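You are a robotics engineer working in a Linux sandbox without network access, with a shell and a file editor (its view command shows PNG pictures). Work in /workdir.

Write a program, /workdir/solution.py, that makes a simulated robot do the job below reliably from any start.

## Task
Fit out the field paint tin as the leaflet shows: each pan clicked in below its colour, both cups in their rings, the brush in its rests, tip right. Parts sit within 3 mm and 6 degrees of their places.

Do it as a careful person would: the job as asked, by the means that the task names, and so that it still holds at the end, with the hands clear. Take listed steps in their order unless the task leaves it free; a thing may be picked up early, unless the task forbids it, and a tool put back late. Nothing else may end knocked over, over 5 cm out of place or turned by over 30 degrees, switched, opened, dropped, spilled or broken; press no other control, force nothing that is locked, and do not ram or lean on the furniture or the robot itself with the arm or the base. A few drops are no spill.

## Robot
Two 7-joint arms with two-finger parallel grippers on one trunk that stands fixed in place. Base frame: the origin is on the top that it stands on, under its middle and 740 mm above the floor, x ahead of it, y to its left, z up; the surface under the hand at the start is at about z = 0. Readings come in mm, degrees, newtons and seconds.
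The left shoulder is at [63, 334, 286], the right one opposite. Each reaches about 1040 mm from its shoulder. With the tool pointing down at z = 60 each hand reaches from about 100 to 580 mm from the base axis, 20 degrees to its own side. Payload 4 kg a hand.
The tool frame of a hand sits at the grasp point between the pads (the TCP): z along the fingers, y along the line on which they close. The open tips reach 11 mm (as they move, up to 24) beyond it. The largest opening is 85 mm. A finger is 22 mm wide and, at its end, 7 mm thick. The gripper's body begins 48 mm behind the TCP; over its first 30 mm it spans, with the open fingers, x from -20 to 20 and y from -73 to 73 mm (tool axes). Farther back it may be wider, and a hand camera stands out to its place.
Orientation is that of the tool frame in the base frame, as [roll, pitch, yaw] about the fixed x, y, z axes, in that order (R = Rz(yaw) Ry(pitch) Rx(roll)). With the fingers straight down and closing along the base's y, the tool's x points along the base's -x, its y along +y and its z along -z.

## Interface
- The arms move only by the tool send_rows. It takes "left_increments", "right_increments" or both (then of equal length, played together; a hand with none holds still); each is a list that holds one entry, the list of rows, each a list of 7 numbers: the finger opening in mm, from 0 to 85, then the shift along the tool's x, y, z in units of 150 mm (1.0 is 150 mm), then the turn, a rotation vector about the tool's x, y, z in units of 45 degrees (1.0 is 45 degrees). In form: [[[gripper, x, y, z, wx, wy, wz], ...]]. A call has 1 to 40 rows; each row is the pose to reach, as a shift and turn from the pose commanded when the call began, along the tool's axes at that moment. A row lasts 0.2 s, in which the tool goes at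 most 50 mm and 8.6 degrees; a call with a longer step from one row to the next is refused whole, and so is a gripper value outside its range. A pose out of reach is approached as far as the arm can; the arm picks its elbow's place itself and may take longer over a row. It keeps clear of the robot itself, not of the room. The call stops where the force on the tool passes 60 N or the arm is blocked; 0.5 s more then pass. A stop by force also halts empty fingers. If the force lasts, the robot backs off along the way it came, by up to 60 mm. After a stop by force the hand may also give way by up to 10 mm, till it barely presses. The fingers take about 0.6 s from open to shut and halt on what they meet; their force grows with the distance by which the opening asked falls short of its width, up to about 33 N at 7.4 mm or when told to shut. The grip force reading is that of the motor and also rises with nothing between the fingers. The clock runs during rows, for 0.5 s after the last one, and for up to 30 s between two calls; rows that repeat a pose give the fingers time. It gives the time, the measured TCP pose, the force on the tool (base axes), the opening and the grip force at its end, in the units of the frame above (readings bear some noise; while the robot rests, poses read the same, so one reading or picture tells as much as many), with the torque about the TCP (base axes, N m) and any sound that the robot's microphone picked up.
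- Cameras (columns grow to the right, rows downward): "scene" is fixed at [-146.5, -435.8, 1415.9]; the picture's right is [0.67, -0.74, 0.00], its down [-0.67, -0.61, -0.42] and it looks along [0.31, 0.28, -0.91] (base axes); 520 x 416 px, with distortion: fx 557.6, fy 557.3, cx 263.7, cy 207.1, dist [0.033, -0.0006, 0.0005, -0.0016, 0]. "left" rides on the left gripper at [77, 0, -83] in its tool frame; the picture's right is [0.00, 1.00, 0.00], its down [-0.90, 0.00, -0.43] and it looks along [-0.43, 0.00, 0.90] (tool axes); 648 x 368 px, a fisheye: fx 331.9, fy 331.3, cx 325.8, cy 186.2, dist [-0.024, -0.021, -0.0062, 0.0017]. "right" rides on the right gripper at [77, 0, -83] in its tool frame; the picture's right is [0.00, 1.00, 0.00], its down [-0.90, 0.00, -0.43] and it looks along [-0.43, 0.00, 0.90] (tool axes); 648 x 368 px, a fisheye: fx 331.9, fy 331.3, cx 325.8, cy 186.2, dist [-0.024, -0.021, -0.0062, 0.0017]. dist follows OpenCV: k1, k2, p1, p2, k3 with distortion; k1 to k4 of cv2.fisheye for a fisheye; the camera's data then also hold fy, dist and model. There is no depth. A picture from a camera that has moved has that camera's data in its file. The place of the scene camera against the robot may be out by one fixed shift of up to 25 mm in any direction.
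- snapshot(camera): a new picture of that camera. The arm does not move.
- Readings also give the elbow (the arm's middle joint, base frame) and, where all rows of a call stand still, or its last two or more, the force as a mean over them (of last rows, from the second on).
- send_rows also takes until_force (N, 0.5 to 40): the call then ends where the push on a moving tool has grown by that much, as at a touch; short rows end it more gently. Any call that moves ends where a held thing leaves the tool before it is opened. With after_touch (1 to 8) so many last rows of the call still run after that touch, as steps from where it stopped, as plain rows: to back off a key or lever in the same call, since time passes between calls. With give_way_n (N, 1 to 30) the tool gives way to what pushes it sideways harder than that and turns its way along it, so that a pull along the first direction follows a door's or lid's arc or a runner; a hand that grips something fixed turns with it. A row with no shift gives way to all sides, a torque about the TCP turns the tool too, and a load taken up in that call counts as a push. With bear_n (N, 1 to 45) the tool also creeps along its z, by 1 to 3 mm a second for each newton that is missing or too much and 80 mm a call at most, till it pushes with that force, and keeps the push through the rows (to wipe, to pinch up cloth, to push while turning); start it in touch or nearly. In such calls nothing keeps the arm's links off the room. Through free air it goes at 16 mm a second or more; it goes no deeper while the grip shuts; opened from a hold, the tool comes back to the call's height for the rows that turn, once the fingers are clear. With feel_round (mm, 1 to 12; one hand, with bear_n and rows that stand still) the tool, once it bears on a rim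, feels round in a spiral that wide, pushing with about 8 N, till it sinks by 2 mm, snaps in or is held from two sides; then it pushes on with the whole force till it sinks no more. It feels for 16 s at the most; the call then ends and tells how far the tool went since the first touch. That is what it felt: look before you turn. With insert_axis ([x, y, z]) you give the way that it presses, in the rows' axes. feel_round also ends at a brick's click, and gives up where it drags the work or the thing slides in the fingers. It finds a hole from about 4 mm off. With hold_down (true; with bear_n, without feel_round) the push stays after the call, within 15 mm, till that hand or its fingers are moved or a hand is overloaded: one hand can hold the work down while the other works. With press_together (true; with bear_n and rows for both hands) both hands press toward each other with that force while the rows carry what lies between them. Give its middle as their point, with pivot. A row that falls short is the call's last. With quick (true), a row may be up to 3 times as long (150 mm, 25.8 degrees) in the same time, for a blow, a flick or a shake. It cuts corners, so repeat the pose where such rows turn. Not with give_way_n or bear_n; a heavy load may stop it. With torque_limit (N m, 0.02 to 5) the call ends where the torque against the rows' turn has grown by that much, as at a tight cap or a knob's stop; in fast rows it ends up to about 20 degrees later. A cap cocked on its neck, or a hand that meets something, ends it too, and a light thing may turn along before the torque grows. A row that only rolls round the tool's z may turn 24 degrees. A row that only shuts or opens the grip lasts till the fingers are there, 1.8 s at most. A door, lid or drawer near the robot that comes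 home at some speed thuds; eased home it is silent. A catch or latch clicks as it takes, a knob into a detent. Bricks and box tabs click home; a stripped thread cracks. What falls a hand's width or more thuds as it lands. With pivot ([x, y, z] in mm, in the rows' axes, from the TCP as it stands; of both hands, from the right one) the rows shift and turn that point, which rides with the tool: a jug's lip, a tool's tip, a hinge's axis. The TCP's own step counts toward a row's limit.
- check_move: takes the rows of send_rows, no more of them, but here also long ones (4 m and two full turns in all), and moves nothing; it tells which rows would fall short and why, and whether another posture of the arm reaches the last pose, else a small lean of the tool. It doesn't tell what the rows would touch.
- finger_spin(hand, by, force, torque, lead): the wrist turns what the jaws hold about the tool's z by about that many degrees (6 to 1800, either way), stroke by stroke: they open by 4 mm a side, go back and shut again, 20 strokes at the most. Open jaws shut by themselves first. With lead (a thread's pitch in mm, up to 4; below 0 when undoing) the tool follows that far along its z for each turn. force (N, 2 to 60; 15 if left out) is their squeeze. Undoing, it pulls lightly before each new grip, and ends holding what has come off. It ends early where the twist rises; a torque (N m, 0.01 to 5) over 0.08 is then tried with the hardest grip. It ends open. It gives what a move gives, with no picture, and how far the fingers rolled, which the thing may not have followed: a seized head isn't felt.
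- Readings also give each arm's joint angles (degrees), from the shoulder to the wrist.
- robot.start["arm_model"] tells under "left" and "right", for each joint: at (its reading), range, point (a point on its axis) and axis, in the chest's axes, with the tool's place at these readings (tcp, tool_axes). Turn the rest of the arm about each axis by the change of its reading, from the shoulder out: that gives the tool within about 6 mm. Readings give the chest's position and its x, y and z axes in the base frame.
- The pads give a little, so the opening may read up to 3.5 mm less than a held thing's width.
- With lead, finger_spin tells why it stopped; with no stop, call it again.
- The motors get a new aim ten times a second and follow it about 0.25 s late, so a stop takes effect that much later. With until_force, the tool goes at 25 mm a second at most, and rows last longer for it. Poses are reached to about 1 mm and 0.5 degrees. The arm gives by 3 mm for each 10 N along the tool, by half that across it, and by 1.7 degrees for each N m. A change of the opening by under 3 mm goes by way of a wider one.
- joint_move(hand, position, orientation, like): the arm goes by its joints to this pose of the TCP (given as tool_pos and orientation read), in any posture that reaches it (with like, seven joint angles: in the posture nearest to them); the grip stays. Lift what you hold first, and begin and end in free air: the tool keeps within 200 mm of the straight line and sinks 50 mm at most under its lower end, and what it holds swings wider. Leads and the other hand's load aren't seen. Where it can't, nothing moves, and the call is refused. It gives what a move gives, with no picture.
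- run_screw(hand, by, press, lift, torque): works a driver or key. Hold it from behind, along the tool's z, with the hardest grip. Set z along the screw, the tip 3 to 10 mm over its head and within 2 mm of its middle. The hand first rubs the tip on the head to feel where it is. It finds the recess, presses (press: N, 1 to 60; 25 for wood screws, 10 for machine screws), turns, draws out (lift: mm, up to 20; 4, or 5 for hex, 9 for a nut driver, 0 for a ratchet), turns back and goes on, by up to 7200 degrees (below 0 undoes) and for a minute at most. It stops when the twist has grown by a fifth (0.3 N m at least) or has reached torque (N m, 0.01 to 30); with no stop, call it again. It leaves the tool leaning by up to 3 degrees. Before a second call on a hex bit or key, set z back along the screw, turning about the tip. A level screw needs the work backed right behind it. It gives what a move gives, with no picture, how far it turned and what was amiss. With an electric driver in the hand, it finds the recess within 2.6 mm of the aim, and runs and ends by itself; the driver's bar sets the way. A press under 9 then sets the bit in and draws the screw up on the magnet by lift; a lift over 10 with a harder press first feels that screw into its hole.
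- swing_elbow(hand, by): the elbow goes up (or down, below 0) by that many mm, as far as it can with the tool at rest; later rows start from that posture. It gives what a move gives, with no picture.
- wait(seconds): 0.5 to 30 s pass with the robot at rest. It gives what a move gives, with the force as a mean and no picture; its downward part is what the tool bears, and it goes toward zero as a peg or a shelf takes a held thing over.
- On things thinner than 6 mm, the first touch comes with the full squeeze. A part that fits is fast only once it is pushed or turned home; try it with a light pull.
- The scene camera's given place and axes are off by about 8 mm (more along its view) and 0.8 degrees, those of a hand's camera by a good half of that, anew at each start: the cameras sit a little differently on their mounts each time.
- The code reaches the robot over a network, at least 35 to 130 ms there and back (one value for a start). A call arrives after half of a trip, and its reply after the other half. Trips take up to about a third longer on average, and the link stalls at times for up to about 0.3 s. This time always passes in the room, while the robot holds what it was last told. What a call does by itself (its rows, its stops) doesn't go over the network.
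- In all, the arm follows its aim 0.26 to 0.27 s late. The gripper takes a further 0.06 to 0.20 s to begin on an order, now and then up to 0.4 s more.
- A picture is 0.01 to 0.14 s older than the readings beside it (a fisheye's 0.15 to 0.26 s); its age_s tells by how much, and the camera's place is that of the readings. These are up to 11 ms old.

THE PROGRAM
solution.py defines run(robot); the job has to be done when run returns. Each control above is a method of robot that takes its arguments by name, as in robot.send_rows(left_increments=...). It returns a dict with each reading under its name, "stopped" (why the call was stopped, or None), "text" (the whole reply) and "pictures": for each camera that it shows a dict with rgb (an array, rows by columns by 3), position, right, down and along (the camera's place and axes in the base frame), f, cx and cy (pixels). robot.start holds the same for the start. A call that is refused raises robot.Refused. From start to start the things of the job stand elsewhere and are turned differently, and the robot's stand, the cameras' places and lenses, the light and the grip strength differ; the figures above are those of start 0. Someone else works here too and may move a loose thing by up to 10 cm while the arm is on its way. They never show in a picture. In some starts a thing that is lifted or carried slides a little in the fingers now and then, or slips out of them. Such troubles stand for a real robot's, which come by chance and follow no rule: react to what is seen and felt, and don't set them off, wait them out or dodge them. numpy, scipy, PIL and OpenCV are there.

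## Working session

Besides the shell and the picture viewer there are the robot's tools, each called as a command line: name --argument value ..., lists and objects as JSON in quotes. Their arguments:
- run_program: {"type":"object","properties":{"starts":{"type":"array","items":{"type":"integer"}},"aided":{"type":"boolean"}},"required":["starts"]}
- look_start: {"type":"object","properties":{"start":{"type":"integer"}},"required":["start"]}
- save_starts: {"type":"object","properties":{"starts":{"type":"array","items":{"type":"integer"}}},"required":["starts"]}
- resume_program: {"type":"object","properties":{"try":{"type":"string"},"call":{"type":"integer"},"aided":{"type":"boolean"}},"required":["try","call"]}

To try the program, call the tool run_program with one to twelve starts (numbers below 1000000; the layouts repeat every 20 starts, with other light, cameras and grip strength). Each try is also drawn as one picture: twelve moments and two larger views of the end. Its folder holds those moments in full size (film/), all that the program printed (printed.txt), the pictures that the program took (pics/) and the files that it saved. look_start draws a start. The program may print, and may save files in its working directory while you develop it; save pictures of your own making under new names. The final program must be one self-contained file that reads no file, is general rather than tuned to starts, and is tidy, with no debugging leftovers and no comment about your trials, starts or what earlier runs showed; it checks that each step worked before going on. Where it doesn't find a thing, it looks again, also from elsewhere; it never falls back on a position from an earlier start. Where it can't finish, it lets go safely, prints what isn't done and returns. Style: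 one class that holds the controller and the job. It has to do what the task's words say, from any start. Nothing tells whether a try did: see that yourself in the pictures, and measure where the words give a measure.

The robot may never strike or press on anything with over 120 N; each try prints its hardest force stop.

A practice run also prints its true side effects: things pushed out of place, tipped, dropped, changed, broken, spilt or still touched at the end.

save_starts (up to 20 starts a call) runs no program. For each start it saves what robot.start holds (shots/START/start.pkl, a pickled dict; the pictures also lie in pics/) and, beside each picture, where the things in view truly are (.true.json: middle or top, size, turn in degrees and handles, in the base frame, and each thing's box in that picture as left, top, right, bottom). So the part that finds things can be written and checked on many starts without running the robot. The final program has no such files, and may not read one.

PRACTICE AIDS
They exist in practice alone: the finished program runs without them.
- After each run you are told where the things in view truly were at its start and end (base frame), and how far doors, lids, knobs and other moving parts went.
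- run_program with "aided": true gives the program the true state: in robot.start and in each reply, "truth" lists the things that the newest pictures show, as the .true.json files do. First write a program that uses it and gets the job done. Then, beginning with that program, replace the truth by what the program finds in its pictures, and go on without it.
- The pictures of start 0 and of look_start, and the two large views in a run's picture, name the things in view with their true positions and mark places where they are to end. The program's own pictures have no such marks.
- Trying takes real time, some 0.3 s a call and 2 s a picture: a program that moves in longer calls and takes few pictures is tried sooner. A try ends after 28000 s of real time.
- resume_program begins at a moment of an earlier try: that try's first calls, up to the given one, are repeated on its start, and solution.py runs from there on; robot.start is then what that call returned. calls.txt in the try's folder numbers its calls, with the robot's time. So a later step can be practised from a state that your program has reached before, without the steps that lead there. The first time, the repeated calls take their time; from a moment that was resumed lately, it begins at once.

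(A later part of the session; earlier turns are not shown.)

```bash
cd /workdir; cat src/40_find.py
```

```text
    # ------------------------------------------------------------------ finding parts

    def seated(self):
        return [place.part for place in self.places if place.part]

    def loose(self, kind):
        return [part for part in self.parts
                if part.kind == kind and all(part is not other for other in self.seated())]

    def missing(self, kind):
        return COUNT[kind] - sum(part.kind == kind and part.certain for part in self.parts)

    def in_tin(self, point, margin=0):
        """Whether a point lies over the tin, its lid or its rings, where much looks like a part."""
        x, y, _ = apply(np.linalg.inv(self.tin), point)
        return abs(x - 58) < 126 + margin and abs(y) < 135 + margin or abs(x) < 28 + margin and abs(y) < 192 + margin

    def draw_relief(self):
        """Map the heights of the fixtures and the seated pans, a cell a mm."""
        half = HALF["pan"][[1, 0, 2]]
        blocks = FIXTURES + [np.column_stack([place.point - half, place.point + half]).ravel()
                             for place in self.places if place.part and place.kind == "pan"]
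        self.relief = np.zeros((1400, 1400), np.float32)
        for *ranges, _, top in sorted(blocks, key=lambda block: block[5]):
            x0, x1, y0, y1 = np.clip(np.round(ranges).astype(int) + 700, 0, 1400)
            self.relief[x0:x1, y0:y1] = top

    def floor(self, points):
        """The height of the relief under points."""
        cells = np.clip((points - self.tin[:3, 3]) @ self.tin[:3, :2] + 700, 0, 1399).astype(int)
        return self.relief[cells[..., 0], cells[..., 1]] + self.tin[2, 3]

    def unhidden(self, picture, points):
        """Which points the relief doesn't hide from a picture."""
        steps = points + unit(self.camera(picture)[:3, 3] - points) * np.reshape((3, 7, 14, 28), (4, 1, 1))
        return (steps[..., 2] > self.floor(steps) - 1).all(0)

    def shows(self, picture, point):
        """How large a mm at a point is in the picture, or 0 where the picture doesn't show it."""
        eye = self.camera(picture)[:3, 3]
        pixels = self.project(picture, point + np.array([0 * X, 8 * X, -8 * X, 8 * Y, -8 * Y]))
        if sample(picture.seen, pixels).min() < 0.99 or not self.in_sight(eye, point, picture.robot):
            return 0.0
        return picture.focus[0] / np.linalg.norm(point - eye) * max(0.0, unit(eye - point)[2]) ** 0.5

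    def best_views(self, pictures, point):
        sizes = [self.shows(picture, point) for picture in pictures]
        return [pictures[k] for k in np.argsort(sizes)[::-1][:3] if sizes[k] > 0.6]

    def spots(self, picture):
        """Points where something small is darker or whiter than its ground."""
        area, height = (-260, 218, -540, 540), 22
        view = self.top_view(picture, picture.whiteness, self.tin, area, height)
        seen = self.top_view(picture, picture.seen, self.tin, area, height) > 0.99
        wide, narrow = np.ones((47, 47), np.uint8), np.ones((6, 6), np.uint8)
        dark, white = (cv2.morphologyEx(cv2.morphologyEx(view, hat, wide), cv2.MORPH_OPEN, narrow)
                       for hat in (cv2.MORPH_BLACKHAT, cv2.MORPH_TOPHAT))
        steps = cv2.morphologyEx(view, cv2.MORPH_GRADIENT, np.ones((3, 3)))
        sharp = cv2.blur(np.minimum(steps, 0.2), (29, 29)) > 0.03
        contrast = cv2.GaussianBlur(np.maximum(dark, white) * seen, (0, 0), 4)
        peaks = (contrast >= cv2.dilate(contrast, np.ones((21, 21)))) & (contrast > 0.1) & sharp
        found = []
        for row, column in np.argwhere(peaks):
            point = apply(self.tin, (area[0] + row, area[2] + column, height))
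            size = self.shows(picture, point)
            if size > 0.7:
                found.append(Record(picture=picture, point=point, rank=size * min(contrast[row, column], 0.3)))
        return found

    @staticmethod
    def edge_maps(picture):
        """For 16 ways to the whiter side, then for either side: is an edge near? Padded all round."""
        if picture.slopes is None:
            down, right = np.gradient(picture.whiteness)
            steepest, maps = np.hypot(right, down), []
            for angle in np.arange(16) * np.pi / 8:
                slope = right * np.cos(angle) + down * np.sin(angle)
                edge = np.float32(np.clip((slope - 0.012) / 0.04, 0, 1) * (slope > 0.85 * steepest))
                maps.append(cv2.blur(cv2.dilate(edge, np.ones((3, 3))), (4, 4)))
            maps += [np.maximum(maps[k], maps[k - 8]) for k in range(8)]
            picture.slopes = np.pad(np.int8(100 * (np.array(maps) - 0.4) * picture.seen),
                                    ((0, 0), (200, 200), (200, 200)))
        return picture.slopes

    def rough_scores(self, kind, poses, shifts, picture):
        """The evidence in a picture for each pose under each level shift."""
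        maps = self.edge_maps(picture)
        _, pixels, normals, weights, sure = self.expected_edges(kind, poses, picture)
        ways = np.round(np.arctan2(normals[..., 1], normals[..., 0]) * 8 / np.pi).astype(int) % 16
        strides = np.array([1, maps.shape[2]])
        cells = np.clip(np.round(pixels), -100, np.array(picture.seen.shape[::-1]) + 99).astype(int) + 200
        index = np.where(sure, ways, 16 + ways % 8) * maps[0].size + cells @ strides
        ahead, behind = (self.project(picture, poses[:, None, :3, 3] + way * np.array([X, Y])) for way in (5, -5))
        moves = np.clip(np.round(shifts @ (ahead - behind) / 10), -99, 99).astype(int) @ strides
        return np.array([maps.take(move[:, None] + row[weight > 0.02]) @ weight[weight > 0.02]
                         for move, row, weight in zip(moves, index, weights)]) / 100

    def colours_at(self, picture, points):
        """The white-balanced colours of those points that a picture shows."""
        pixels = self.project(picture, points)
        seen = (sample(picture.seen, pixels) > 0.99) & self.unhidden(picture, points)
        return sample(picture.rgb, pixels)[seen] / self.white[picture.hand]

    def face_colours(self, frame, picture):
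        """For each face of a pan, the paint's first: its area in the picture and its colours."""
        eye, faces = self.camera(picture)[:3, 3], []
        for axis, sign in ((2, 1), (2, -1), (0, 1), (0, -1), (1, 1), (1, -1)):
            half = HALF["pan"] * (np.arange(3) != axis)
            middle = (HALF["pan"] - half) * sign
            points = apply(frame, middle + box_points(0.65 * half, 5))
            colours, sight = self.colours_at(picture, points), eye - apply(frame, middle)
            area = 4 * half[half > 0].prod() * max(0, sign * frame[:3, axis] @ unit(sight))
            faces.append((area * picture.focus[0] ** 2 / (sight @ sight) * len(colours) / len(points), colours))
        return faces

    def colour_evidence(self, kind, frame, picture):
        """Paint and the brush's handle have to be coloured, and the rest of a pan white."""
        faces = self.face_colours(frame, picture) if kind == "pan" else []
        if kind == "brush":
            handle = self.colours_at(picture, apply(frame, np.arange(-65, 25, 3.0)[:, None] * X + 2 * Z))
            faces = [(40 * len(handle), handle)]
        evidence = 0.0
        for k, (area, colours) in enumerate(faces):
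            if area > 0:
                coloured = np.clip((np.ptp(colours, axis=1) / (colours.max(1) + 10) - 0.17) / 0.12, 0, 1).mean()
                evidence += min(area, 1500) / 150 * (1.5 * coloured - 1 if k == 0 else -0.5 * coloured)
        return evidence

    def refit(self, kind, guess, pictures, spread, spans=(5, 3, 2, 2)):
        """Fit a part's pose. Few edges cross the brush, so it is also tried along its length."""
        frame = self.fit(kind, guess, pictures, np.diag(spread) ** 2, spans)
        if kind == "brush":
            frame = max((frame @ pose(along * X) for along in sorted(range(-14, 15, 2), key=abs)),
                        key=lambda moved: self.agreement(kind, moved, pictures)[0])
            frame = self.fit(kind, frame, pictures, np.diag(spread) ** 2, (3, 2, 2))
            across = unit(np.cross(Z, frame[:3, 0]))
            frame[:3, 1:3] = np.column_stack([across, np.cross(frame[:3, 0], across)])
        return frame

    def judge(self, kind, guess, pictures, spans=(5, 3, 2, 2)):
        """Fit a part that lies about as guessed and weigh the evidence for it."""
        flat = np.abs(guess[2, :3]).max() > np.cos(np.radians(3))
        spread = (6, 6, 0.4, 0.5, 0.5, 10) if flat else (6, 6, 4, 10, 10, 10)
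        frame = self.refit(kind, guess, pictures, spread, spans)
        evidence, share = self.agreement(kind, frame, pictures)
        evidence += sum(self.colour_evidence(kind, frame, picture) for picture in pictures)
        if kind != "brush":  # a part neither floats nor sinks into what it rests on
            gap = self.box_clearance(spheres_at(apply(frame, body_points(kind, 3))), self.boxes(parts=self.seated()))
            evidence -= 0.1 * abs(evidence) * np.clip(abs(gap) - 2, 0, 3)
        evidence *= 1 if flat else 0.85
        return Record(kind=kind, pose=frame, evidence=evidence, share=share, flat=flat, pictures=list(pictures),
                      certain=share > 0.8 and evidence > 15 or evidence > 35, examined=False, misfits=[])

    def search(self, kind, leaning, point, pictures):
        """Fits of a part, lying flat or leaning, on the first picture's line of sight to a point."""
        levels = np.unique(self.floor(point + box_points(np.array([26, 26, 0]), 2.5)).round(1))
        levels = levels[levels < 45][:-1 if leaning and kind != "brush" else None]
        if kind == "brush":
            levels = np.unique(np.append(levels[:3], STAND_TOP + self.tin[2, 3]))
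        if not len(levels):
            return []
        radius = {"pan": 12, "cup": 20, "brush": 4}[kind]
        shifts = np.mgrid[-radius:radius + 1:2, -radius:radius + 1:2].reshape(2, -1).T
        poses = np.concatenate([shifted(self.stances[kind, leaning], level * Z) for level in levels])
        poses[:, :2, 3] += self.at_height(pictures[0], self.project(pictures[0], point), poses[:, 2, 3])[:, :2]
        scores = sum(self.rough_scores(kind, poses, shifts, picture) for picture in pictures)
        tried, fits = [], []
        for k in np.argsort(-scores.max(1)):
            stance = np.append(poses[k, 2, :3], poses[k, 2, 3] / 20)
            ahead = poses[k, :3, 0 if kind == "brush" else 2]
            if len(fits) == 6 or scores[k].max() < max(1.5, 0.5 * scores.max()):
                break
            if all(np.abs(stance - other).max() > 0.1 or ahead @ way < 0 for other, way in tried):
                tried.append((stance, ahead))
                fits.append(self.judge(kind, shifted(poses[k], np.append(shifts[scores[k].argmax()], 0)), pictures))
        if leaning:  # with all six ways free, a fit needs a second run to settle
            fits += [self.judge(kind, fit.pose, pictures) for fit in sorted(fits, key=lambda fit: -fit.evidence)[:2]]
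        return fits

    def part_clearance(self, part, points):
        return self.box_clearance(spheres_at(points), (np.linalg.inv([part.pose]), HALF[part.kind][None]))

    def covers(self, part, spot):
        """Whether a spot's line of sight passes through a part or close by."""
        way = unit(self.camera(spot.picture)[:3, 3] - spot.point)
        return self.part_clearance(part, spot.point + np.arange(-60, 60, 3.0)[:, None] * way) < 7

    def plausible(self, part):
        """Whether a fit is good enough to be a part, in a place that no known part takes up."""
        points = apply(part.pose, box_points(0.8 * HALF[part.kind], 4))
        share, evidence = (0.55, 18) if self.in_tin(part.pose[:3, 3], 8) else (0.65, 6)
        return part.share > share and part.evidence > evidence \
            and all(self.part_clearance(other, points) > -3 for other in self.parts)

    def detect(self, pictures, around=None):
        """Add the missing parts that these pictures show: the certain ones first, then the doubtful.

        The tin is searched only around a point that is seen from several sides.
        """
        spots = [spot for picture in pictures for spot in self.spots(picture)
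                 if (not self.in_tin(spot.point) if around is None else np.linalg.norm(spot.point - around) < 120)]
        distinct, doubtful = [], []
        for spot in sorted(spots, key=lambda spot: -spot.rank):
            if sum(np.linalg.norm(spot.point - other.point) < 12 for other in distinct) < 2:
                others = [picture for picture in pictures if picture is not spot.picture]
                spot.views = [spot.picture] + self.best_views(others, spot.point)[:2]
                distinct.append(spot)
        if around is not None:
            distinct.sort(key=lambda spot: np.linalg.norm(spot.point - around))
        for leaning, kind in product((False, True), ("cup", "brush", "pan")):
            for spot in distinct:
                if self.missing(kind) > 0 and not any(self.covers(part, spot) for part in self.parts):
                    fits = filter(self.plausible, self.search(kind, leaning, spot.point, spot.views))
                    best = max(fits, key=lambda part: part.evidence, default=None)
                    if best:
                        trace("  fit", kind, best.pose[:3, 3].round(), best.pose[2, :3].round(1), len(best.pictures), round(best.evidence), round(best.share, 2))
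                        (self.parts if best.certain else doubtful).append(best)
        for part in sorted(doubtful, key=lambda part: -part.evidence * part.share ** 2):
            if self.missing(part.kind) > 0 and self.plausible(part):
                self.parts.append(part)
        for picture in pictures:
            picture.slopes = None

    def read_chart(self, pictures):
        """Take a camera's white from the inside of the tin, and the bays' colours from the chart."""
        hand = pictures[0].hand

        def colours(middle, half):
            points = apply(self.tin, middle + box_points(np.array(half), 3))
            return np.vstack([self.colours_at(picture, points) for picture in pictures])

        self.white[hand] = np.ones(3, np.float32)
        whites = np.vstack([colours(middle, (15, 110, 0)) for middle in ((-28, 0, TIN_FLOOR), (155, 0, CHART[2]))])
        whites = whites[(whites.max(1) < 248) & (whites.min(1) > 90)]
        if len(whites) > 20:
            white = np.median(whites / whites.max(1, keepdims=True), 0)
            self.white[hand] = np.float32(white / white.mean())
        for place in self.places[:COUNT["pan"]]:
            place.swatch = tint(np.median(colours(CHART + (-13, place.point[1], 0), (6, 6, 0)), 0))
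```

```bash
cd /workdir; cat src/50_know.py
```

```text
    # ------------------------------------------------------------------ keeping track

    def first_sight(self):
        """Find the tin roughly: in the first pictures, else from high over the table."""
        for hand in HANDS[::-1]:
            if self.tin is None and hand in self.state["pictures"]:
                self.tin = self.find_chart(self.picture(hand, self.state["pictures"][hand]))
        for x, y in product((280, 380, 200), (-130, 60, -320)):
            hand = "left" if y > 0 else "right"
            if self.tin is None and self.travel(hand, pose((x, y, 290), pointing_down(0, 15))):
                self.tin = self.find_chart(self.snapshot(hand))
        if self.tin is None:
            raise RuntimeError("the tin was not found")
        self.tin = self.levelled(self.tin @ pose(CHART), CHART[2]) @ pose(-CHART)

    def calibrate(self, hand):
        """Learn how a hand's camera sits from views of the chart, and return these views."""
        for farther in (0, 25, 50):
            pictures = []
            for yaw, lean, reach in ((0, 25, 250), (0, 0, 170), (45, 50, 175), (90, 0, 160)):
                yaw *= -SIDE[hand]
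                pictures.append(self.look(hand, apply(self.tin, CHART), reach + farther,
                                          pointing_down(yaw, lean) @ SIGHT, yaw))
            pictures = list(filter(None, pictures))
            if len(pictures) > 2 and self.solve_mount(pictures):
                self.read_chart(pictures)
                return list(map(self.prepare, pictures))
        raise RuntimeError(f"the {hand} camera doesn't show the chart as it should")

    def survey(self, hand, points):
        return [picture for x, y in points
                for picture in self.look_at(apply(self.tin, (x, SIDE[hand] * y, 15)), 240)]

    def get_ready(self):
        """Find the tin, calibrate both cameras and find the parts."""
        self.first_sight()
        for hand in HANDS[::-1]:
            self.park(hand)
        surveyed, tins = [], []
        for hand in HANDS[::-1]:
            pictures = self.calibrate(hand)
            surveyed += self.survey(hand, SURVEY)
            own = [picture for picture in surveyed if picture.hand == hand]
            tins.append(self.fit_mount(self.tin, pictures + own, (4, 3, 2, 2)))
            trace("tin", hand, tins[-1][:3, 3].round(2), round(heading(tins[-1][:3, 0]), 2), self.mount[hand].round(2))
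        middle = np.mean(tins, 0)
        self.tin = self.levelled(middle, middle[2, 3])
        self.detect(surveyed)

    def forget(self, part):
        self.parts = [other for other in self.parts if other is not part]
        for place in self.places:
            if place.part is part:
                place.part = None
                self.draw_relief()

    def lose(self, part):
        """Forget a part, and note where to look for it first."""
        self.forget(part)
        self.last_seen[part.kind] = np.append(part.pose[:2, 3], 25)

    def confirm(self, part, picture):
        """Refit a part in a new picture. If it has gone, look for it in that picture instead."""
        pictures = [picture] + ([] if part.flat and part.kind != "brush" else part.pictures[:2])
        seen = self.judge(part.kind, part.pose, pictures, (8, 5, 3, 2, 2))
        evidence, share = self.agreement(part.kind, seen.pose, [picture])
        evidence += self.colour_evidence(part.kind, seen.pose, picture)
        trace("  confirm", (seen.pose - part.pose)[:3, 3].round(1), round(angle_between(seen.pose, part.pose), 1), round(evidence), round(share, 2))
        if share > 0.55 and evidence > 2:
            part.pose, part.pictures = seen.pose, pictures
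            return True
        self.lose(part)
        self.detect([picture])
        return False

    def review(self, pictures, around=None):
        """Forget the loose parts that aren't where these pictures should show them; find the missing."""
        for part in [part for kind in COUNT for part in self.loose(kind)]:
            views = [view for view in pictures if self.shows(view, part.pose[:3, 3]) > 1.1]
            if views and (not part.certain or self.judge(part.kind, part.pose, views).share < 0.45):
                trace("  gone", part.kind, part.pose[:3, 3].round())
                self.forget(part)
        self.detect(pictures, around)

    def look_round(self, point):
        """Close views of a point from three sides."""
        return self.look_at(point, 175, [slanted(azimuth, 28) for azimuth in (0, 120, 240)])

    def examine(self, part):
        """Settle whether a part is there and how it lies."""
        point = part.pose[:3, 3]
        pictures = self.best_views(self.look_round(point), point)
        if not pictures:
            part.examined = True
            return
        self.forget(part)
        fits = [fit for leaning in (False, True) for fit in self.search(part.kind, leaning, point, pictures)]
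        best = max(filter(self.plausible, fits), key=lambda fit: fit.evidence, default=None)
        trace("examine", part.kind, point.round(), [(f.pose[:3, 3].round().tolist(), f.pose[2, :3].round(1).tolist(), round(f.evidence), round(f.share, 2)) for f in sorted(fits, key=lambda fit: -fit.evidence)[:2]])
        if best:
            self.parts.append(best)
        else:
            self.review(pictures, point)
        for other in self.parts:
            if distance(other.pose, part.pose) < 20:
                other.certain = other.examined = True

    def hunt(self):
        """Look all over for the missing parts, pausing after each region."""
        hands = HANDS if self.working == "left" else HANDS[::-1]
        for hand in hands:
            yield self.review(self.survey(hand, SURVEY))
        for (x, y), hand in product(TIN_SURVEY, hands):
            point = apply(self.tin, (x, SIDE[hand] * y, 30))
            yield self.review(self.look_round(point), point)
        for hand in hands:
            yield self.review(self.survey(hand, WIDER_SURVEY))

    def paint_costs(self, part, bays):
        """How unlike a pan's paint is to each bay's swatch, or None where no picture shows the paint."""
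        area, colours = max((self.face_colours(part.pose, picture)[0] for picture in part.pictures),
                            key=lambda face: face[0], default=(0, None))
        if area < 100:
            return None
        hue, chroma = tint(np.median(colours, 0))
        hues, chromas = np.array([bay.swatch for bay in bays]).T
        costs = (wrapped(hue - hues) / 6) ** 2 + np.array([8 * part.misfits.count(bay.name) for bay in bays])
        return costs + (np.log(chroma / chromas / 0.87) / 0.25) ** 2 * (part.pose[2, 2] > 0.6)

    def candidates(self, place):
        """The known loose parts that may belong in a place, the likeliest first.

        Pans that face up are matched to the empty bays by colour; any of the others may be the one.
        """
        parts, empty = self.loose(place.kind), self.undone([place.kind])
        if place.kind != "pan":
            return sorted(parts, key=lambda part: np.linalg.norm(part.pose[:3, 3] - apply(self.tin, place.point))
                          + 1000 * (not part.certain))
        column, readable, unknown = [bay.name for bay in empty].index(place.name), [], []
        for part in parts:
            costs = self.paint_costs(part, empty)
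            if costs is not None and part.pose[2, 2] > 0.6:
                readable.append((np.minimum(costs, costs.min() + 12), part))
            else:
                unknown.append(((30 if costs is None else min(costs[column], 60)) + 100 * (not part.certain), part))
        table = np.reshape([costs for costs, _ in readable], (-1, len(empty)))
        matched = [readable[row][1] for row, bay in zip(*linear_sum_assignment(table))
                   if bay == column and table[row, bay] < table[row].min() + 11.9]
        return matched + [part for _, part in sorted(unknown, key=lambda entry: entry[0])]
```

```bash
cd /workdir; cat src/60_plan.py src/70_job.py
```

```text
    # ------------------------------------------------------------------ planning grips
    #
    # A plan takes a part either straight to its place (`turns` is None) or to a free spot on the
    # board, where it is left that many quarter turns from upright.

    def approach(self, tool, opening):
        """The way in to a gripping pose: from carrying height down, then along the fingers."""
        near = tool @ pose(-26 * Z)
        return self.raised(near, opening), near, tool

    def can_work(self, hand, tool, openings, boxes, margin):
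        """Whether a hand can come in to a pose, move its fingers between two openings, and rise."""
        hover, near, _ = self.approach(tool, openings[0])
        way = [hover, near, (near + tool) / 2, shifted(tool, 12 * Z), shifted(tool, 30 * Z)]
        return all(self.hand_clearance(hand, tool, opening, boxes) > margin for opening in openings) \
            and self.hand_clearance(hand, way, openings[0], boxes) > margin \
            and all(self.posture(hand, stop) is not None for stop in (tool, hover))

    @staticmethod
    def awkwardness(hand, axes):
        """A cost for leaning the tool and for turning it from the hand's easy yaw."""
        yaw = heading((axes[1, 1], -axes[0, 1]))
        return 0.25 * lean_of(axes) + abs(wrapped(yaw + 60 * SIDE[hand])) / 10

    def grips(self, part, axes, depths, offsets, boxes):
        """Plans to grip a part with these tool axes, given in its frame; the firmest and freest first."""
        width, plans = 2 * extent(part.kind, axes[:, 1]), []
        for depth, offset in product(depths, offsets):
            tool = pose(GRIP_POINT[part.kind] + axes @ (offset, 0, depth - tip_reach(width)), axes)
            shut, wide, narrow = (self.box_clearance(self.placed(self.finger_points(width + spare), part.pose @ tool),
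                                                     boxes) for spare in (0, 14, 7))
            for spare, gap in ((14, min(shut, wide)), (7, min(shut, narrow))):
                if gap > 1:
                    plans.append(Record(part=part, tool=part.pose @ tool, grip=np.linalg.inv(tool), width=width,
                                        opening=width + spare, margin=min(gap, 3) - 0.5,
                                        cost=abs(offset) - 2 * depth + 14 - spare + 15 * max(0, 3.5 - gap)))
        return sorted(plans, key=lambda plan: plan.cost)

    def seating_grips(self, part, boxes):
        """Grips from above, or nearly, in which an upright part can be seated."""
        for closing, angle in product(closings(part.kind), (0, 5, -5, 10, -10, 15, -15)):
            axes = closing @ pointing_down(0, angle)
            if part.kind != "pan" or abs(axes[1, 1]) > 0.5:
                depths = np.subtract(SEATING_DEPTHS[part.kind], 0.11 * lean_of(axes))
                for plan in self.grips(part, axes, depths, [0], boxes)[:1]:
                    plan.cost, plan.stance = plan.cost + 0.8 * lean_of(axes), np.eye(4)
                    yield plan

    def turning_grips(self, part, turns, boxes):
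        """Grips in which a part can be set down so many quarter turns from upright."""
        for closing, angle in product(closings(part.kind), range(-180, 180, 15)):
            axes = closing @ pointing_down(0, angle)
            world, sideways = part.pose[:3, :3] @ axes, np.cross(axes[:, 1], Z)
            if lean_of(world) > 66 or abs(axes[2, 1]) > 0.01 or part.kind == "brush" and abs(angle) > 30 \
                    or abs(world[2, 1]) > (0.7 if part.kind == "pan" else 0.3):
                continue
            for up in ([Z], [sideways, -sideways], [-Z])[turns]:
                height = extent(part.kind, up)
                stance = pose(height * Z, np.array([np.cross(axes[:, 1], up), axes[:, 1], up]))
                lean = lean_of(stance[:3, :3] @ axes)
                if lean < 66:
                    plans = self.grips(part, axes, DEPTHS[part.kind], OFFSETS[part.kind], boxes)
                    for plan in islice((plan for plan in plans
                                        if self.lowest(stance @ np.linalg.inv(plan.grip), plan.width) > 2.5), 2):
                        plan.cost, plan.stance = plan.cost + 2 * height + 0.25 * lean, stance
                        yield plan

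    def pickable(self, part, turns, boxes):
        """The plans, each with a hand, whose grip that hand can take; the best first."""
        grips = self.seating_grips(part, boxes) if turns is None else self.turning_grips(part, turns, boxes)
        plans = [Record(hand=hand, turns=turns, rank=plan.cost + cost + self.awkwardness(hand, plan.tool), **vars(plan))
                 for plan, (cost, hand) in product(grips, zip((0, 30), self.hands_for(part.pose[:3, 3])))]
        return (plan for plan in sorted(plans, key=lambda plan: plan.rank)
                if self.can_work(plan.hand, plan.tool, (plan.opening, plan.width), boxes, plan.margin))

    def free_spots(self, hand, part, boxes):
        """Roomy spots on the board, those handiest for a hand first."""
        x, y = np.mgrid[BOARD[0] + 25:BOARD[1] - 24:20, BOARD[2] + 30:BOARD[3] - 29:20].reshape(2, -1)
        points = apply(self.tin, np.column_stack([x, y, np.full(len(x), BOARD_TOP)]))
        above_board = [column[2:] for column in boxes]
        rooms = np.array([self.box_clearance(spheres_at([point + 8 * Z]), above_board) for point in points])
        reaches = np.linalg.norm((points - self.arms[hand].shoulder)[:, :2], axis=1)
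        costs = np.abs(reaches - 360) / 6 + np.linalg.norm(points - part.pose[:3, 3], axis=1) / 20 \
            - np.minimum(rooms, 65) + 30 * (y * SIDE[hand] < 0)
        spots = []
        for k in np.argsort(costs):
            if rooms[k] > 32 and all(np.linalg.norm(points[k] - spot) > 45 for spot in spots):
                spots.append(points[k])
        return spots[:8]

    def targets(self, plan, place, boxes):
        """The poses, in the place or on the board, in which a plan's grip can leave its part."""
        hand, kind, release = plan.hand, plan.part.kind, (plan.width + 8, plan.width)
        if plan.turns is None:
            spots, yaws, margin = [apply(self.tin, place.point)], PLACE_YAWS[kind], 1
        else:
            spots, yaws, margin = self.free_spots(hand, plan.part, boxes), range(0, 360, 30), 2
        for spot in spots:
            targets = [pose(spot, self.tin[:3, :3] @ turn(Z, yaw)) @ plan.stance for yaw in yaws]
            for target in sorted(targets, key=lambda target: self.awkwardness(hand, target @ np.linalg.inv(plan.grip))):
                outline = spheres_at(apply(target, box_points(HALF[kind], 8)) + 4 * Z)
                if (plan.turns is None or self.box_clearance(outline, boxes) > 0) \
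                        and self.can_work(hand, target @ np.linalg.inv(plan.grip), release, boxes, margin):
                    yield target

    def leads_on(self, part, turns, place, boxes):
        """Whether a part so many turns from upright could be taken a step further from its pose."""
        if turns:
            return any(self.pickable(part, turns - 1, boxes))
        return any(True for plan in self.pickable(part, None, boxes) for _ in self.targets(plan, place, boxes))

    def plan(self, part, place, failed):
        """How to take a part to its place or a step toward it, but not as in the failed plans."""
        boxes, dead_ends = self.boxes(part), []
        most = 0 if part.pose[2, 2] > 0.95 or part.kind == "brush" else 1 if part.pose[2, 2] > -0.3 else 2
        for turns in [None] * upright(part.pose) + list(range(most + 1)):
            for plan in self.pickable(part, turns, boxes):
                hand, load = plan.hand, Record(part=part, grip=plan.grip)
                if any(hand == other.hand and alike(plan.tool, other.tool) for other in failed):
                    continue
                for plan.target in self.targets(plan, place, boxes):
                    if len(dead_ends) > 40 or any(alike(plan.target, other) for other in dead_ends):
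                        continue
                    if turns is not None and not self.leads_on(Record(kind=part.kind, pose=plan.target), turns, place, boxes):
                        dead_ends.append(plan.target)
                        continue
                    lifted, over = (self.raised(tool, plan.width, load)
                                    for tool in (plan.tool, plan.target @ np.linalg.inv(plan.grip)))
                    hover = self.approach(plan.tool, plan.opening)[0]
                    if self.route(hand, self.aim[hand], self.angles(hand), hover, plan.opening) \
                            and self.route(hand, lifted, self.posture(hand, lifted), over, plan.width, load):
                        return plan
                    break
        return None

    # ------------------------------------------------------------------ handling parts

    def holding(self, hand):
        """Whether a hand still has its load. One that has slipped out is missing from here on."""
        load = self.held[hand]
        if load and (self.state[hand + "_opening"] < 5 or "left the tool" in (self.state["stopped"] or "")):
            print(f"A {load.part.kind} slipped out of the {hand} hand.")
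            load.part.pose = self.measured(hand) @ load.grip
            self.lose(load.part)
            self.held[hand] = None
            self.slide(hand, self.raised(self.aim[hand], 0), until_force=10)
        return self.held[hand] is not None

    def ease_off(self, hand):
        """Stop pushing: aim the tool at where it is."""
        if np.linalg.norm(self.state[hand + "_force"]) > 3:
            self.slide(hand, pose(self.measured(hand)[:3, 3], self.aim[hand][:3, :3]))

    def let_go(self, hand, opening):
        """Open the fingers and withdraw along them."""
        self.ease_off(hand)
        load, self.held[hand] = self.held[hand], None
        if load:
            load.part.pose = self.measured(hand) @ load.grip
        self.set_fingers(hand, opening)
        hover, near, _ = self.approach(self.aim[hand], opening)
        if lean_of(hover) > 3:
            self.slide(hand, near, step=10)
        self.slide(hand, hover, step=12)

    def pick(self, plan, place):
        """Check on a part from above, grip it and lift it; True if the hand has it."""
        hand, part = plan.hand, plan.part
        self.set_fingers(hand, plan.opening)
        if not self.travel(hand, self.approach(plan.tool, plan.opening)[0]):
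            return False
        if not self.confirm(part, self.snapshot(hand)) or all(part is not other for other in self.candidates(place)):
            return False
        tool = part.pose @ np.linalg.inv(plan.grip)
        if not self.can_work(hand, tool, (plan.opening, plan.width), self.boxes(part), plan.margin - 1.5):
            return False
        if all(self.slide(hand, stop, step=5, until_force=8) for stop in self.approach(tool, plan.opening)[1:]) \
                and abs(self.set_fingers(hand, 0) - plan.width + 1) < 3.5:
            grip = np.linalg.inv(self.measured(hand)) @ part.pose
            self.held[hand] = Record(part=part, grip=pose(grip[:3, 3] * (1, 0, 1), plan.grip[:3, :3]))
            if self.lift(hand) or not self.holding(hand):
                return self.holding(hand)
            if self.sits(part, place):
                self.let_go(hand, plan.opening)
                self.take_up(place, part)
                return False
        trace("pick failed", self.state["stopped"], self.state[hand + "_opening"])
        self.let_go(hand, plan.opening)
        self.lose(part)
        return False

    def carry(self, hand, target):
        """Carry the load to over a pose; True if it is there and still held."""
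        load = self.held[hand]
        over = self.raised(target @ np.linalg.inv(load.grip), self.state[hand + "_opening"], load)
        arrived = self.travel(hand, over)
        return self.holding(hand) and arrived

    def set_down(self, plan, target):
        """Set the load down on the board; where there is no way to that pose, right below the hand."""
        hand = plan.hand
        arrived = target is not None and self.carry(hand, target)
        if not self.holding(hand):
            return
        load = self.held[hand]
        if arrived:
            goal = target @ np.linalg.inv(load.grip)
        else:
            goal = shifted(self.aim[hand], -self.lowest(self.aim[hand], plan.width, load) * Z)
        if self.slide(hand, shifted(goal, 8 * Z), step=5, until_force=5):
            self.slide(hand, shifted(goal, -1.5 * Z), step=1.5, until_force=4)
        if self.holding(hand):
            part = load.part
            self.let_go(hand, plan.width + 8)
            if arrived:
                part.pose, part.flat, part.examined = target, True, True
            part.pictures = []
            self.confirm(part, self.snapshot(hand))

    def track_tin(self, pictures):
        """Follow the tin, which shifts a little between its cleats."""
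        tin = self.fit("tin", self.tin, pictures, np.diag((1, 1, 0.05, 0.02, 0.02, 0.2)) ** 2)
        evidence, share = self.agreement("tin", tin, pictures)
        if share < 0.9 or distance(tin, self.tin) > 1.5: trace("  tin", tin[:3, 3].round(2), round(heading(tin[:3, 0]), 2), round(evidence, 1), round(share, 2))
        if share > 0.7:
            self.tin = self.levelled(self.tin + (tin - self.tin) * evidence / (evidence + 40), self.tin[2, 3])

    def press_in(self, hand, place, goal):
        """Lower the tool to its goal: gently, then feeling round, then firmly. True if the load sits.

        A pan has to be heard to click; the other parts have to sink below the rim.
        """
        force, depth = SEATING_FORCE[place.kind], place.rim - place.point[2] + HALF[place.kind][2]

        def height():
            return (self.measured(hand) - goal)[2, 3]

        def home():
            trace("  press", (self.measured(hand) - goal)[:3, 3].round(1), "snap" in self.state["text"])
            if place.kind == "pan":
                return "snap" in self.state["text"]
            return height() < depth / 2 or "it sank" in self.state["text"]

        if not self.slide(hand, shifted(goal, (depth + 8) * Z), step=5, until_force=6):
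            return False
        self.slide(hand, shifted(goal, -3.5 * Z), step=1.5, rest=1, until_force=8)
        seated = home()
        if not seated and self.holding(hand) and height() > depth / 2:
            self.ease_off(hand)
            self.slide(hand, self.aim[hand], rest=1, bear_n=force, feel_round=3, insert_axis=(-goal[2, :3]).tolist())
            seated = home()
        if not seated and self.holding(hand):
            self.ease_off(hand)
            self.slide(hand, shifted(self.aim[hand], -0.45 * force * Z), step=1.2, rest=1, until_force=force)
            seated = home()
        return self.holding(hand) and seated

    def lift(self, hand):
        """Raise the load to carrying height with a light pull; False if it is fast or lost."""
        self.ease_off(hand)
        top = self.raised(self.aim[hand], self.state[hand + "_opening"], self.held[hand])
        lifted = self.slide(hand, top, step=5, until_force=8)
        return self.holding(hand) and lifted

    def take_up(self, place, part):
        place.part = part
        self.draw_relief()

    def seat(self, plan, place):
        """Take the load to its place and seat it. If that fails, it is set down on the board."""
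        hand, load = plan.hand, self.held[plan.hand]
        in_tin = np.linalg.inv(self.tin) @ plan.target
        for _ in range(2):
            if not self.carry(hand, self.tin @ in_tin):
                break
            self.track_tin([self.snapshot(hand)])
            seated = self.holding(hand) and self.press_in(hand, place, self.tin @ in_tin @ np.linalg.inv(load.grip))
            if not self.holding(hand):
                return
            if seated or not self.lift(hand):
                if self.holding(hand):
                    self.let_go(hand, plan.width + 8)
                    load.part.pose = self.tin @ in_tin
                    self.take_up(place, load.part)
                return
        if self.holding(hand):
            load.part.misfits.append(place.name)
            plan.turns, plan.stance = 0, pose(HALF[place.kind][2] * Z)
            self.set_down(plan, next(self.targets(plan, place, self.boxes(load.part)), None))

    # ------------------------------------------------------------------ the job

    def advance(self, part, place, failed):
        """Take a part one step toward a place; False if there is no way to."""
        known = part.examined or part.certain and part.flat and upright(part.pose)
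        plan = self.plan(part, place, failed) if known else None
        if plan is None:
            if part.examined:
                trace("no plan", place.name, part.pose.round(2))
                return False
            self.examine(part)
            return True
        trace("plan", place.name, self.state["time_s"], plan.hand, plan.turns, part.pose[:3, 3].round(), part.pose[2, :3].round(1), "lean", round(lean_of(plan.tool)), "cost", round(plan.rank), *([plan.target[:3, 3].round(), plan.target[2, :3].round(1)] if plan.turns is not None else []))
        if not self.pick(plan, place):
            failed.append(plan)
        elif plan.turns is None:
            self.seat(plan, place)
        else:
            self.set_down(plan, plan.target)
        return True

    def fill(self, place):
        """Get the right part into a place, turning it up and looking for it again as needed."""
        failed, stuck, hunt = [], [], self.hunt()
        place.tries += 1
        for _ in range(30):
            point = self.last_seen.pop(place.kind, None)
            if point is not None and self.missing(place.kind) > 0:
                self.review(self.look_round(point), point)
            parts = [part for part in self.candidates(place) if all(part is not other for other in stuck)]
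            if parts and not self.advance(parts[0], place, failed):
                stuck.append(parts[0])
            if place.part or not parts and (stuck and self.missing(place.kind) < 1 or next(hunt, True)):
                return

    def sits(self, part, place):
        """Whether a part is in a place, well within what the leaflet allows."""
        seen = np.linalg.inv(self.tin) @ part.pose
        targets = [pose(place.point, turn(Z, yaw)) for yaw in PLACE_YAWS[place.kind]]
        axis = 0 if place.kind == "brush" else 2
        turned = min(angle_between(seen, target) for target in targets) if place.kind == "pan" \
            else np.degrees(np.arccos(min(1, seen[:3, axis] @ targets[0][:3, axis])))
        error = (seen[:3, 3] - place.point) * (1, 1, 0.6)  # pictures tell heights less well
        return np.linalg.norm(error) < (2 if place.kind == "brush" else 2.8) and turned < 3.5

    def inspect(self):
        """Look the tin over. Parts that don't sit as they should count as loose again."""
        pictures = self.look_at(apply(self.tin, 10 * X + 30 * Z), 215, [slanted(0, 25), slanted(180, 20)])
        self.track_tin(pictures)
        report = []  # trace
        for place in self.places:
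            if place.part and self.best_views(pictures, place.part.pose[:3, 3]):
                part = place.part
                part.pose = self.refit(part.kind, part.pose, pictures, (3, 3, 1.5, 3, 3, 3))
                share = self.agreement(part.kind, part.pose, pictures)[1]
                report.append((place.name, round(share, 2), (apply(np.linalg.inv(self.tin), part.pose[:3, 3]) - place.point).round(1).tolist()))  # trace
                if share < 0.55 or not self.sits(part, place):
                    print(f"The {place.name} doesn't sit as it should.")
                    self.lose(part)
        trace("inspect", min(report, key=lambda r: r[1], default=None), max(report, key=lambda r: np.abs(r[2]).max(), default=None), report[-1:])

    def undone(self, kinds):
        return [place for place in self.places if place.kind in kinds and not place.part]

    def fit_out(self):
        """Pans, cups and brush in turn; each stage is inspected, and mended, before the next."""
        for stage in range(len(COUNT)):
            kinds = list(COUNT)[:stage + 1]
            for _ in range(3):
                places = [place for place in self.undone(kinds) if place.tries < 4]
                for place in places:
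                    self.fill(place)
                if places:
                    self.inspect()

    def stand_clear(self):
        """Set down whatever a hand still holds, and take the hands away from the tin."""
        for hand in HANDS:
            if self.held[hand]:
                self.set_down(Record(hand=hand, width=self.state[hand + "_opening"]), None)
        if self.working:
            self.park(self.working)

    def run(self):
        for step in (lambda: (self.get_ready(), self.fit_out()), self.stand_clear):
            try:
                step()
            except (RuntimeError, self.robot.Refused) as reason:
                print(f"Stopped: {reason}.")
        undone = ", ".join(place.name for place in self.undone(COUNT))
        print(f"Not in place: {undone}." if undone else "The tin is fitted out.")
```

```bash
cd /workdir; cat src/rec.py src/run_drop.py src/run_rec.py src/trace.py; cd dev; ls; cat ed.py dr.py t_view.py t_all.py t_drop.py; cat rl2.py
```

```text
class Recorder:
    LIMIT = 2200

    def __init__(self, robot):
        self._robot, self.Refused, self.start = robot, robot.Refused, robot.start
        self._n, self._time = 0, 0
        self._file = open('log.pkl', 'wb')
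        self._save('start', {}, robot.start)

    def _save(self, name, args, reply):
        import pickle
        if isinstance(reply, dict) and reply.get('pictures'):
            pictures = {k: dict(v, rgb=cv2.imencode('.png', v['rgb'])[1]) for k, v in reply['pictures'].items() if name in ('start', 'snapshot')}
            reply = dict(reply, pictures=pictures)
        pickle.dump((name, args, reply), self._file); self._file.flush()

    def note(self, *what):
        self._save('note', what, None)

    def __getattr__(self, name):
        def call(**args):
            if self._time > self.LIMIT:
                raise RuntimeError('out of practice time')
            try:
                reply = getattr(self._robot, name)(**args)
            except self.Refused as e:
                self._save(name, args, 'REFUSED ' + str(e)); raise
            self._time = reply.get('time_s', self._time)
            self._save(name, args, reply)
            return reply
        return call


class Dropper(PaintTinJob):
    DROPS = {"brush": 7, "left cup": 0, "right cup": 0}

    def fit_out(self):
        self.rng = np.random.default_rng(int(abs(self.tin[0, 3]) * 1000))
        for place in self.places:
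            place.drops = self.DROPS.get(place.name, 0)
            place.tries = 0 if place.name in self.DROPS else 99
        super().fit_out()

    def seat(self, plan, place):
        if place.drops == 0:
            return super().seat(plan, place)
        place.drops -= 1
        hand, load = plan.hand, self.held[plan.hand]
        over = self.raised(plan.target @ np.linalg.inv(load.grip), plan.width, load)
        here = self.aim[hand]
        for _ in range(20):
            back = min(self.rng.uniform(0, 170), distance(here, over)) * unit(here[:3, 3] - over[:3, 3])
            tilt = self.rng.normal(0, {"pan": 10, "cup": 18, "brush": 4}[place.kind], 2)
            tool = nudged(over, np.r_[back + np.r_[self.rng.normal(0, 12, 2), self.rng.uniform(0, 25)], tilt, self.rng.normal(0, 25)])[0]
            tool = shifted(tool, max(0, 68 - self.lowest(tool, plan.width, load)) * Z)
            end = shifted(tool, -32 * unit(back + 1e-3) * (X + Y))
            if self.posture(hand, end) is not None and self.travel(hand, tool):
                if not self.holding(hand):
                    return
                self.opening[hand] = plan.width + 25
                self.slide(hand, end, step=16)
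                self.set_fingers(hand, 0)
                print("DROP", place.name, apply(np.linalg.inv(self.tin), tool[:3, 3]).round(), self.state["time_s"])
                self.holding(hand)
                return
            if not self.holding(hand):
                return
        return super().seat(plan, place)


def run(robot):
    np.set_printoptions(suppress=True, linewidth=200, legacy="1.25")
    Recorder.LIMIT = 1400
    Dropper(Recorder(robot)).run()


def run(robot):
    np.set_printoptions(suppress=True, linewidth=200, legacy="1.25")
    PaintTinJob(Recorder(robot)).run()


def trace(*what):
    print(*what)
ba.py
ba2.py
base.py
cal5.pkl
cam.py
cols.pkl
dr.py
drops.pkl
e1.py
ed.py
ev.py
fake.py
geo.py
geo2.py
geo3.py
geo4.py
geo5.py
kin.py
layouts.pkl
leaf.py
mont.py
mounts.pkl
moves.py
refus.py
rl.py
rl2.py
src_009
src_old
t2.py
t_all.py
t_brush.py
t_brush2.py
t_cal.py
t_cal2.py
t_chart.py
t_col.py
t_col2.py
t_cup.py
t_det.py
t_dplan.py
t_drop.py
t_err.py
t_err2.py
t_ghost.py
t_hold.py
t_hold2.py
t_plan.py
t_prof.py
t_reach.py
t_share.py
t_v.py
t_view.py
def sub(path, old, new, count=1):
    path='/workdir/src/'+path
    s=open(path).read(); assert old in s, (path, old); open(path,'w').write(s.replace(old,new,count))
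def between(path, start, end, new):
    path='/workdir/src/'+path
    s=open(path).read(); i=s.index(start); k=s.index(end,i) if end else len(s); open(path,'w').write(s[:i]+new+s[k:])
from rl2 import *
D=pickle.load(open('/workdir/dev/drops.pkl','rb'))
def case(m,key):
    d=D[key]; j=m.PaintTinJob(Stub(d['start'])); j.tin=d['tin']; j.mount=d['mount']; j.white=d['white']
    for p,s in zip(j.places,d['swatch']): p.swatch=s
    V=[j.prepare(m.Record(**dict(v,rgb=cv2.imdecode(v['rgb'],1).astype(np.float32)))) for v in d['V']]
    set_truth(m,j,d['T'])
    for q in j.parts: q.certain=True
    return j,V,d
def crop(j,p,w,parts=(),r=55,s=4):
    c=j.project(p,w); im=cv2.resize(cv2.getRectSubPix(u8(p),(2*r+1,2*r+1),tuple(map(float,c))),None,fx=s,fy=s,interpolation=cv2.INTER_CUBIC)
    for q in parts:
        _,px,_,wt,sure=j.expected_edges(q.kind,q.pose[None],p)
        for u,k in zip(px[0][wt[0]>.02],sure[0][wt[0]>.02]): cv2.circle(im,tuple(((u-c+r+.5)*s).round().astype(int).tolist()),1,(255,0,255) if k else (0,255,0),-1)
    return im
def kind_of(t): return 'pan' if ' pan' in t['name'] else 'cup' if 'cup' in t['name'] else 'brush'
from dr import *
m=load(); ims=[];lab=[]
for a in sys.argv[1:]:
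    r,c=a.split(':'); key=[k for k in D if k[0].endswith(r) and k[1]==int(c)][0]
    j,V,d=case(m,key); t=d['near'][0]; w=np.array(t['centre'],float); kind=kind_of(t)
    fits=[f for l in (False,True) for f in j.search(kind,l,w,V)]
    fits.sort(key=lambda f:-f.evidence)
    print(key,t['name'],t['centre'],t['tilt'])
    for f in fits[:3]: print('   ',f.pose[:3,3].round(1),f.pose[2,:3].round(2),'tilt %d ev %.0f sh %.2f'%(np.degrees(np.arccos(f.pose[2,2])),f.evidence,f.share))
    ims+=[crop(j,p,w,fits[:1],52,3) for p in V]; lab+=[a]*3
mont(ims,'/workdir/view/a.png',6,1.0,lab)
"""whole detection on the cached triples: true fits and ghosts"""
from dr import *
import time
m=load(); m.trace=lambda *a:None
part,n=int(sys.argv[1]),int(sys.argv[2]); kinds=sys.argv[3].split(',')
for key in list(D)[part::n]:
    if len(sys.argv)>4 and not any(a in key[0] for a in sys.argv[4:]): continue
    j,V,d=case(m,key); seated=list(j.parts); loose=[t for t in truth_parts(d['T']) if not any(np.linalg.norm(t['centre']-q.pose[:3,3])<3 for q in seated)]
    allfits=[]; s=j.search
    def rec(*a,**k):
        f=s(*a,**k); allfits.extend(f); return f
    j.search=rec; j.missing=lambda kind: 1 if kind in kinds else 0
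    t0=time.time(); j.detect(V,d["x"]); dt=time.time()-t0
    def tr(f): return next((t for t in loose if np.linalg.norm(t['centre']-f.pose[:3,3])<(25 if f.kind=='brush' else 12)),None)
    def s1(f): return '%s %s t%d ev %.0f sh %.2f'%(f.kind,m.apply(np.linalg.inv(j.tin),f.pose[:3,3]).round().astype(int).tolist(),np.degrees(np.arccos(np.clip(f.pose[2,2],-1,1))),f.evidence,f.share)
    found=j.parts[len(seated):]
    out=[]
    for t in d['near'][:1]:
        if kind_of(t) not in kinds: continue
        mine=[f for f in found if tr(f) is t]
        best=max([f for f in allfits if tr(f) is t],key=lambda f:f.evidence,default=None)
        out.append('TRUE %s t%d: '%(t['name'][:6],t['tilt'])+(s1(mine[0])+' err %.1f'%np.linalg.norm(mine[0].pose[:3,3]-t['centre']) if mine else 'MISSED '+(s1(best) if best else '')))
    def free(f):
        pts=m.apply(f.pose,m.box_points(.8*m.HALF[f.kind],4)); return all(j.part_clearance(o,pts)>-3 for o in j.parts if o is not f)
    g=max([f for f in allfits if tr(f) is None and free(f)],key=lambda f:f.evidence,default=None)
    print(key[0][-3:],key[1],'%.0fs'%dt,*out,'| ghost',s1(g) if g else '-','ACCEPTED' if any(tr(f) is None for f in found) else '',flush=True)
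"""cache the three views after each drop, with the true loose part"""
from rl2 import *
import os
m=load(); out=pickle.load(open('drops.pkl','rb')) if os.path.exists('drops.pkl') else {}
for run in sys.argv[1:]:
    j,P=session(m,'/workdir/runs/'+run); done=[]
    for x,V in triples(m,j,P):
        T=list({str(t['centre']):t for p in V for t in p.truth}.values()); set_truth(m,j,T)
        loose=[t for t in truth_parts(T) if not any(np.linalg.norm(t['centre']-q.pose[:3,3])<3 for q in j.parts)]
        near=sorted([t for t in loose if np.linalg.norm((t['centre']-x)[:2])<75],key=lambda t:np.linalg.norm((t['centre']-x)[:2]))
        key=(str(near[0]['centre']) if near else None,tuple((x/15).round()))
        if key in done: continue
        done.append(key)
        for p in V: p.slopes=None
        out[run[:3]+run[-4:],V[0].call]=dict(x=x,V=[{k:(v if k!='rgb' else cv2.imencode('.png',v.astype(np.uint8))[1]) for k,v in vars(p).items() if k not in('whiteness','seen')} for p in V],T=T,near=near,tin=j.tin,mount=j.mount,white=j.white,swatch=[p.swatch for p in j.places],start={k:v for k,v in j.robot.start.items() if k!='pictures'})
        print(run,V[0].call,x.round(),[(t['name'],t['centre'],t['tilt']) for t in near[:1]])
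pickle.dump(out,open('drops.pkl','wb'))
from ev import *
import re
def session(m,start,upto=10**9):
    """job with mounts/white/tin as printed, and its pictures"""
    run=start if isinstance(start,str) else sorted(glob.glob(f'/workdir/runs/*_start{start}'))[-1]
    out=[];f=open(run+'/log.pkl','rb'); P=[]; k=-1
    while k<upto:
        try: n,a,r=pickle.load(f)
        except EOFError: break
        k+=1
        if n=='start':
            j=m.PaintTinJob(Stub(r)); continue
        if not isinstance(r,dict): continue
        if 'left_tool_pos' in r: j.state=r; j.waiting={h:j.angles(h) for h in m.HANDS}
        if n=='snapshot':
            g=dict(r['pictures'][a['camera']]); g['rgb']=cv2.imdecode(g['rgb'],1)
            p=j.picture(a['camera'],g); p.truth=r.get('truth'); p.call=k; p.time=j.state['time_s']; P.append(p)
    T=[]
    for line in open(run+'/printed.txt'):
        if line.startswith(('tin right','tin left')):
            v=[float(x) for x in re.findall(r'-?\d+\.?\d*',line)]; j.mount[line.split()[1]]=np.array(v[4:10]); T.append(v[:4])
    T=np.mean(T,0); j.tin=m.pose(T[:3],m.turn(m.Z,T[3]))
    for h in ('right','left'): j.read_chart([p for p in P if p.hand==h][:4])
    for p in P: j.prepare(p)
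    return j,P
def show(P,cols=3,scale=1.0,out='a'):
    mont([u8(p) for p in P],f'/workdir/view/{out}.png',cols,scale,[f'{p.call} {p.hand} t={p.time:.0f}' for p in P])
def set_truth(m,j,T):
    """seat the pans/cups that truly sit in their places"""
    j.parts=[]
    for pl in j.places:
        pl.part=None; w=m.apply(j.tin,pl.point)
        for t in truth_parts(T):
            if pl.kind in t['name'].replace('paint','') and np.linalg.norm(t['centre']-w)<3:
                pl.part=m.Record(kind=pl.kind,pose=j.tin@m.pose(pl.point,m.turn(m.Z,-90))); j.parts.append(pl.part)
    j.draw_relief()
def triples(m,j,P,reach=(140,260)):
    i=0
    while i+3<=len(P):
        V=P[i:i+3]
        if all(p.opening>80 for p in V):
            C=[j.camera(p) for p in V]; A=sum(np.eye(3)-np.outer(c[:3,2],c[:3,2]) for c in C); b=sum((np.eye(3)-np.outer(c[:3,2],c[:3,2]))@c[:3,3] for c in C)
            x=np.linalg.lstsq(A,b,rcond=None)[0]
            if max(np.linalg.norm(np.cross(x-c[:3,3],c[:3,2])) for c in C)<6 and 0<x[2]<60 and V[0].time>100:
                yield x,V; i+=3; continue
        i+=1
```

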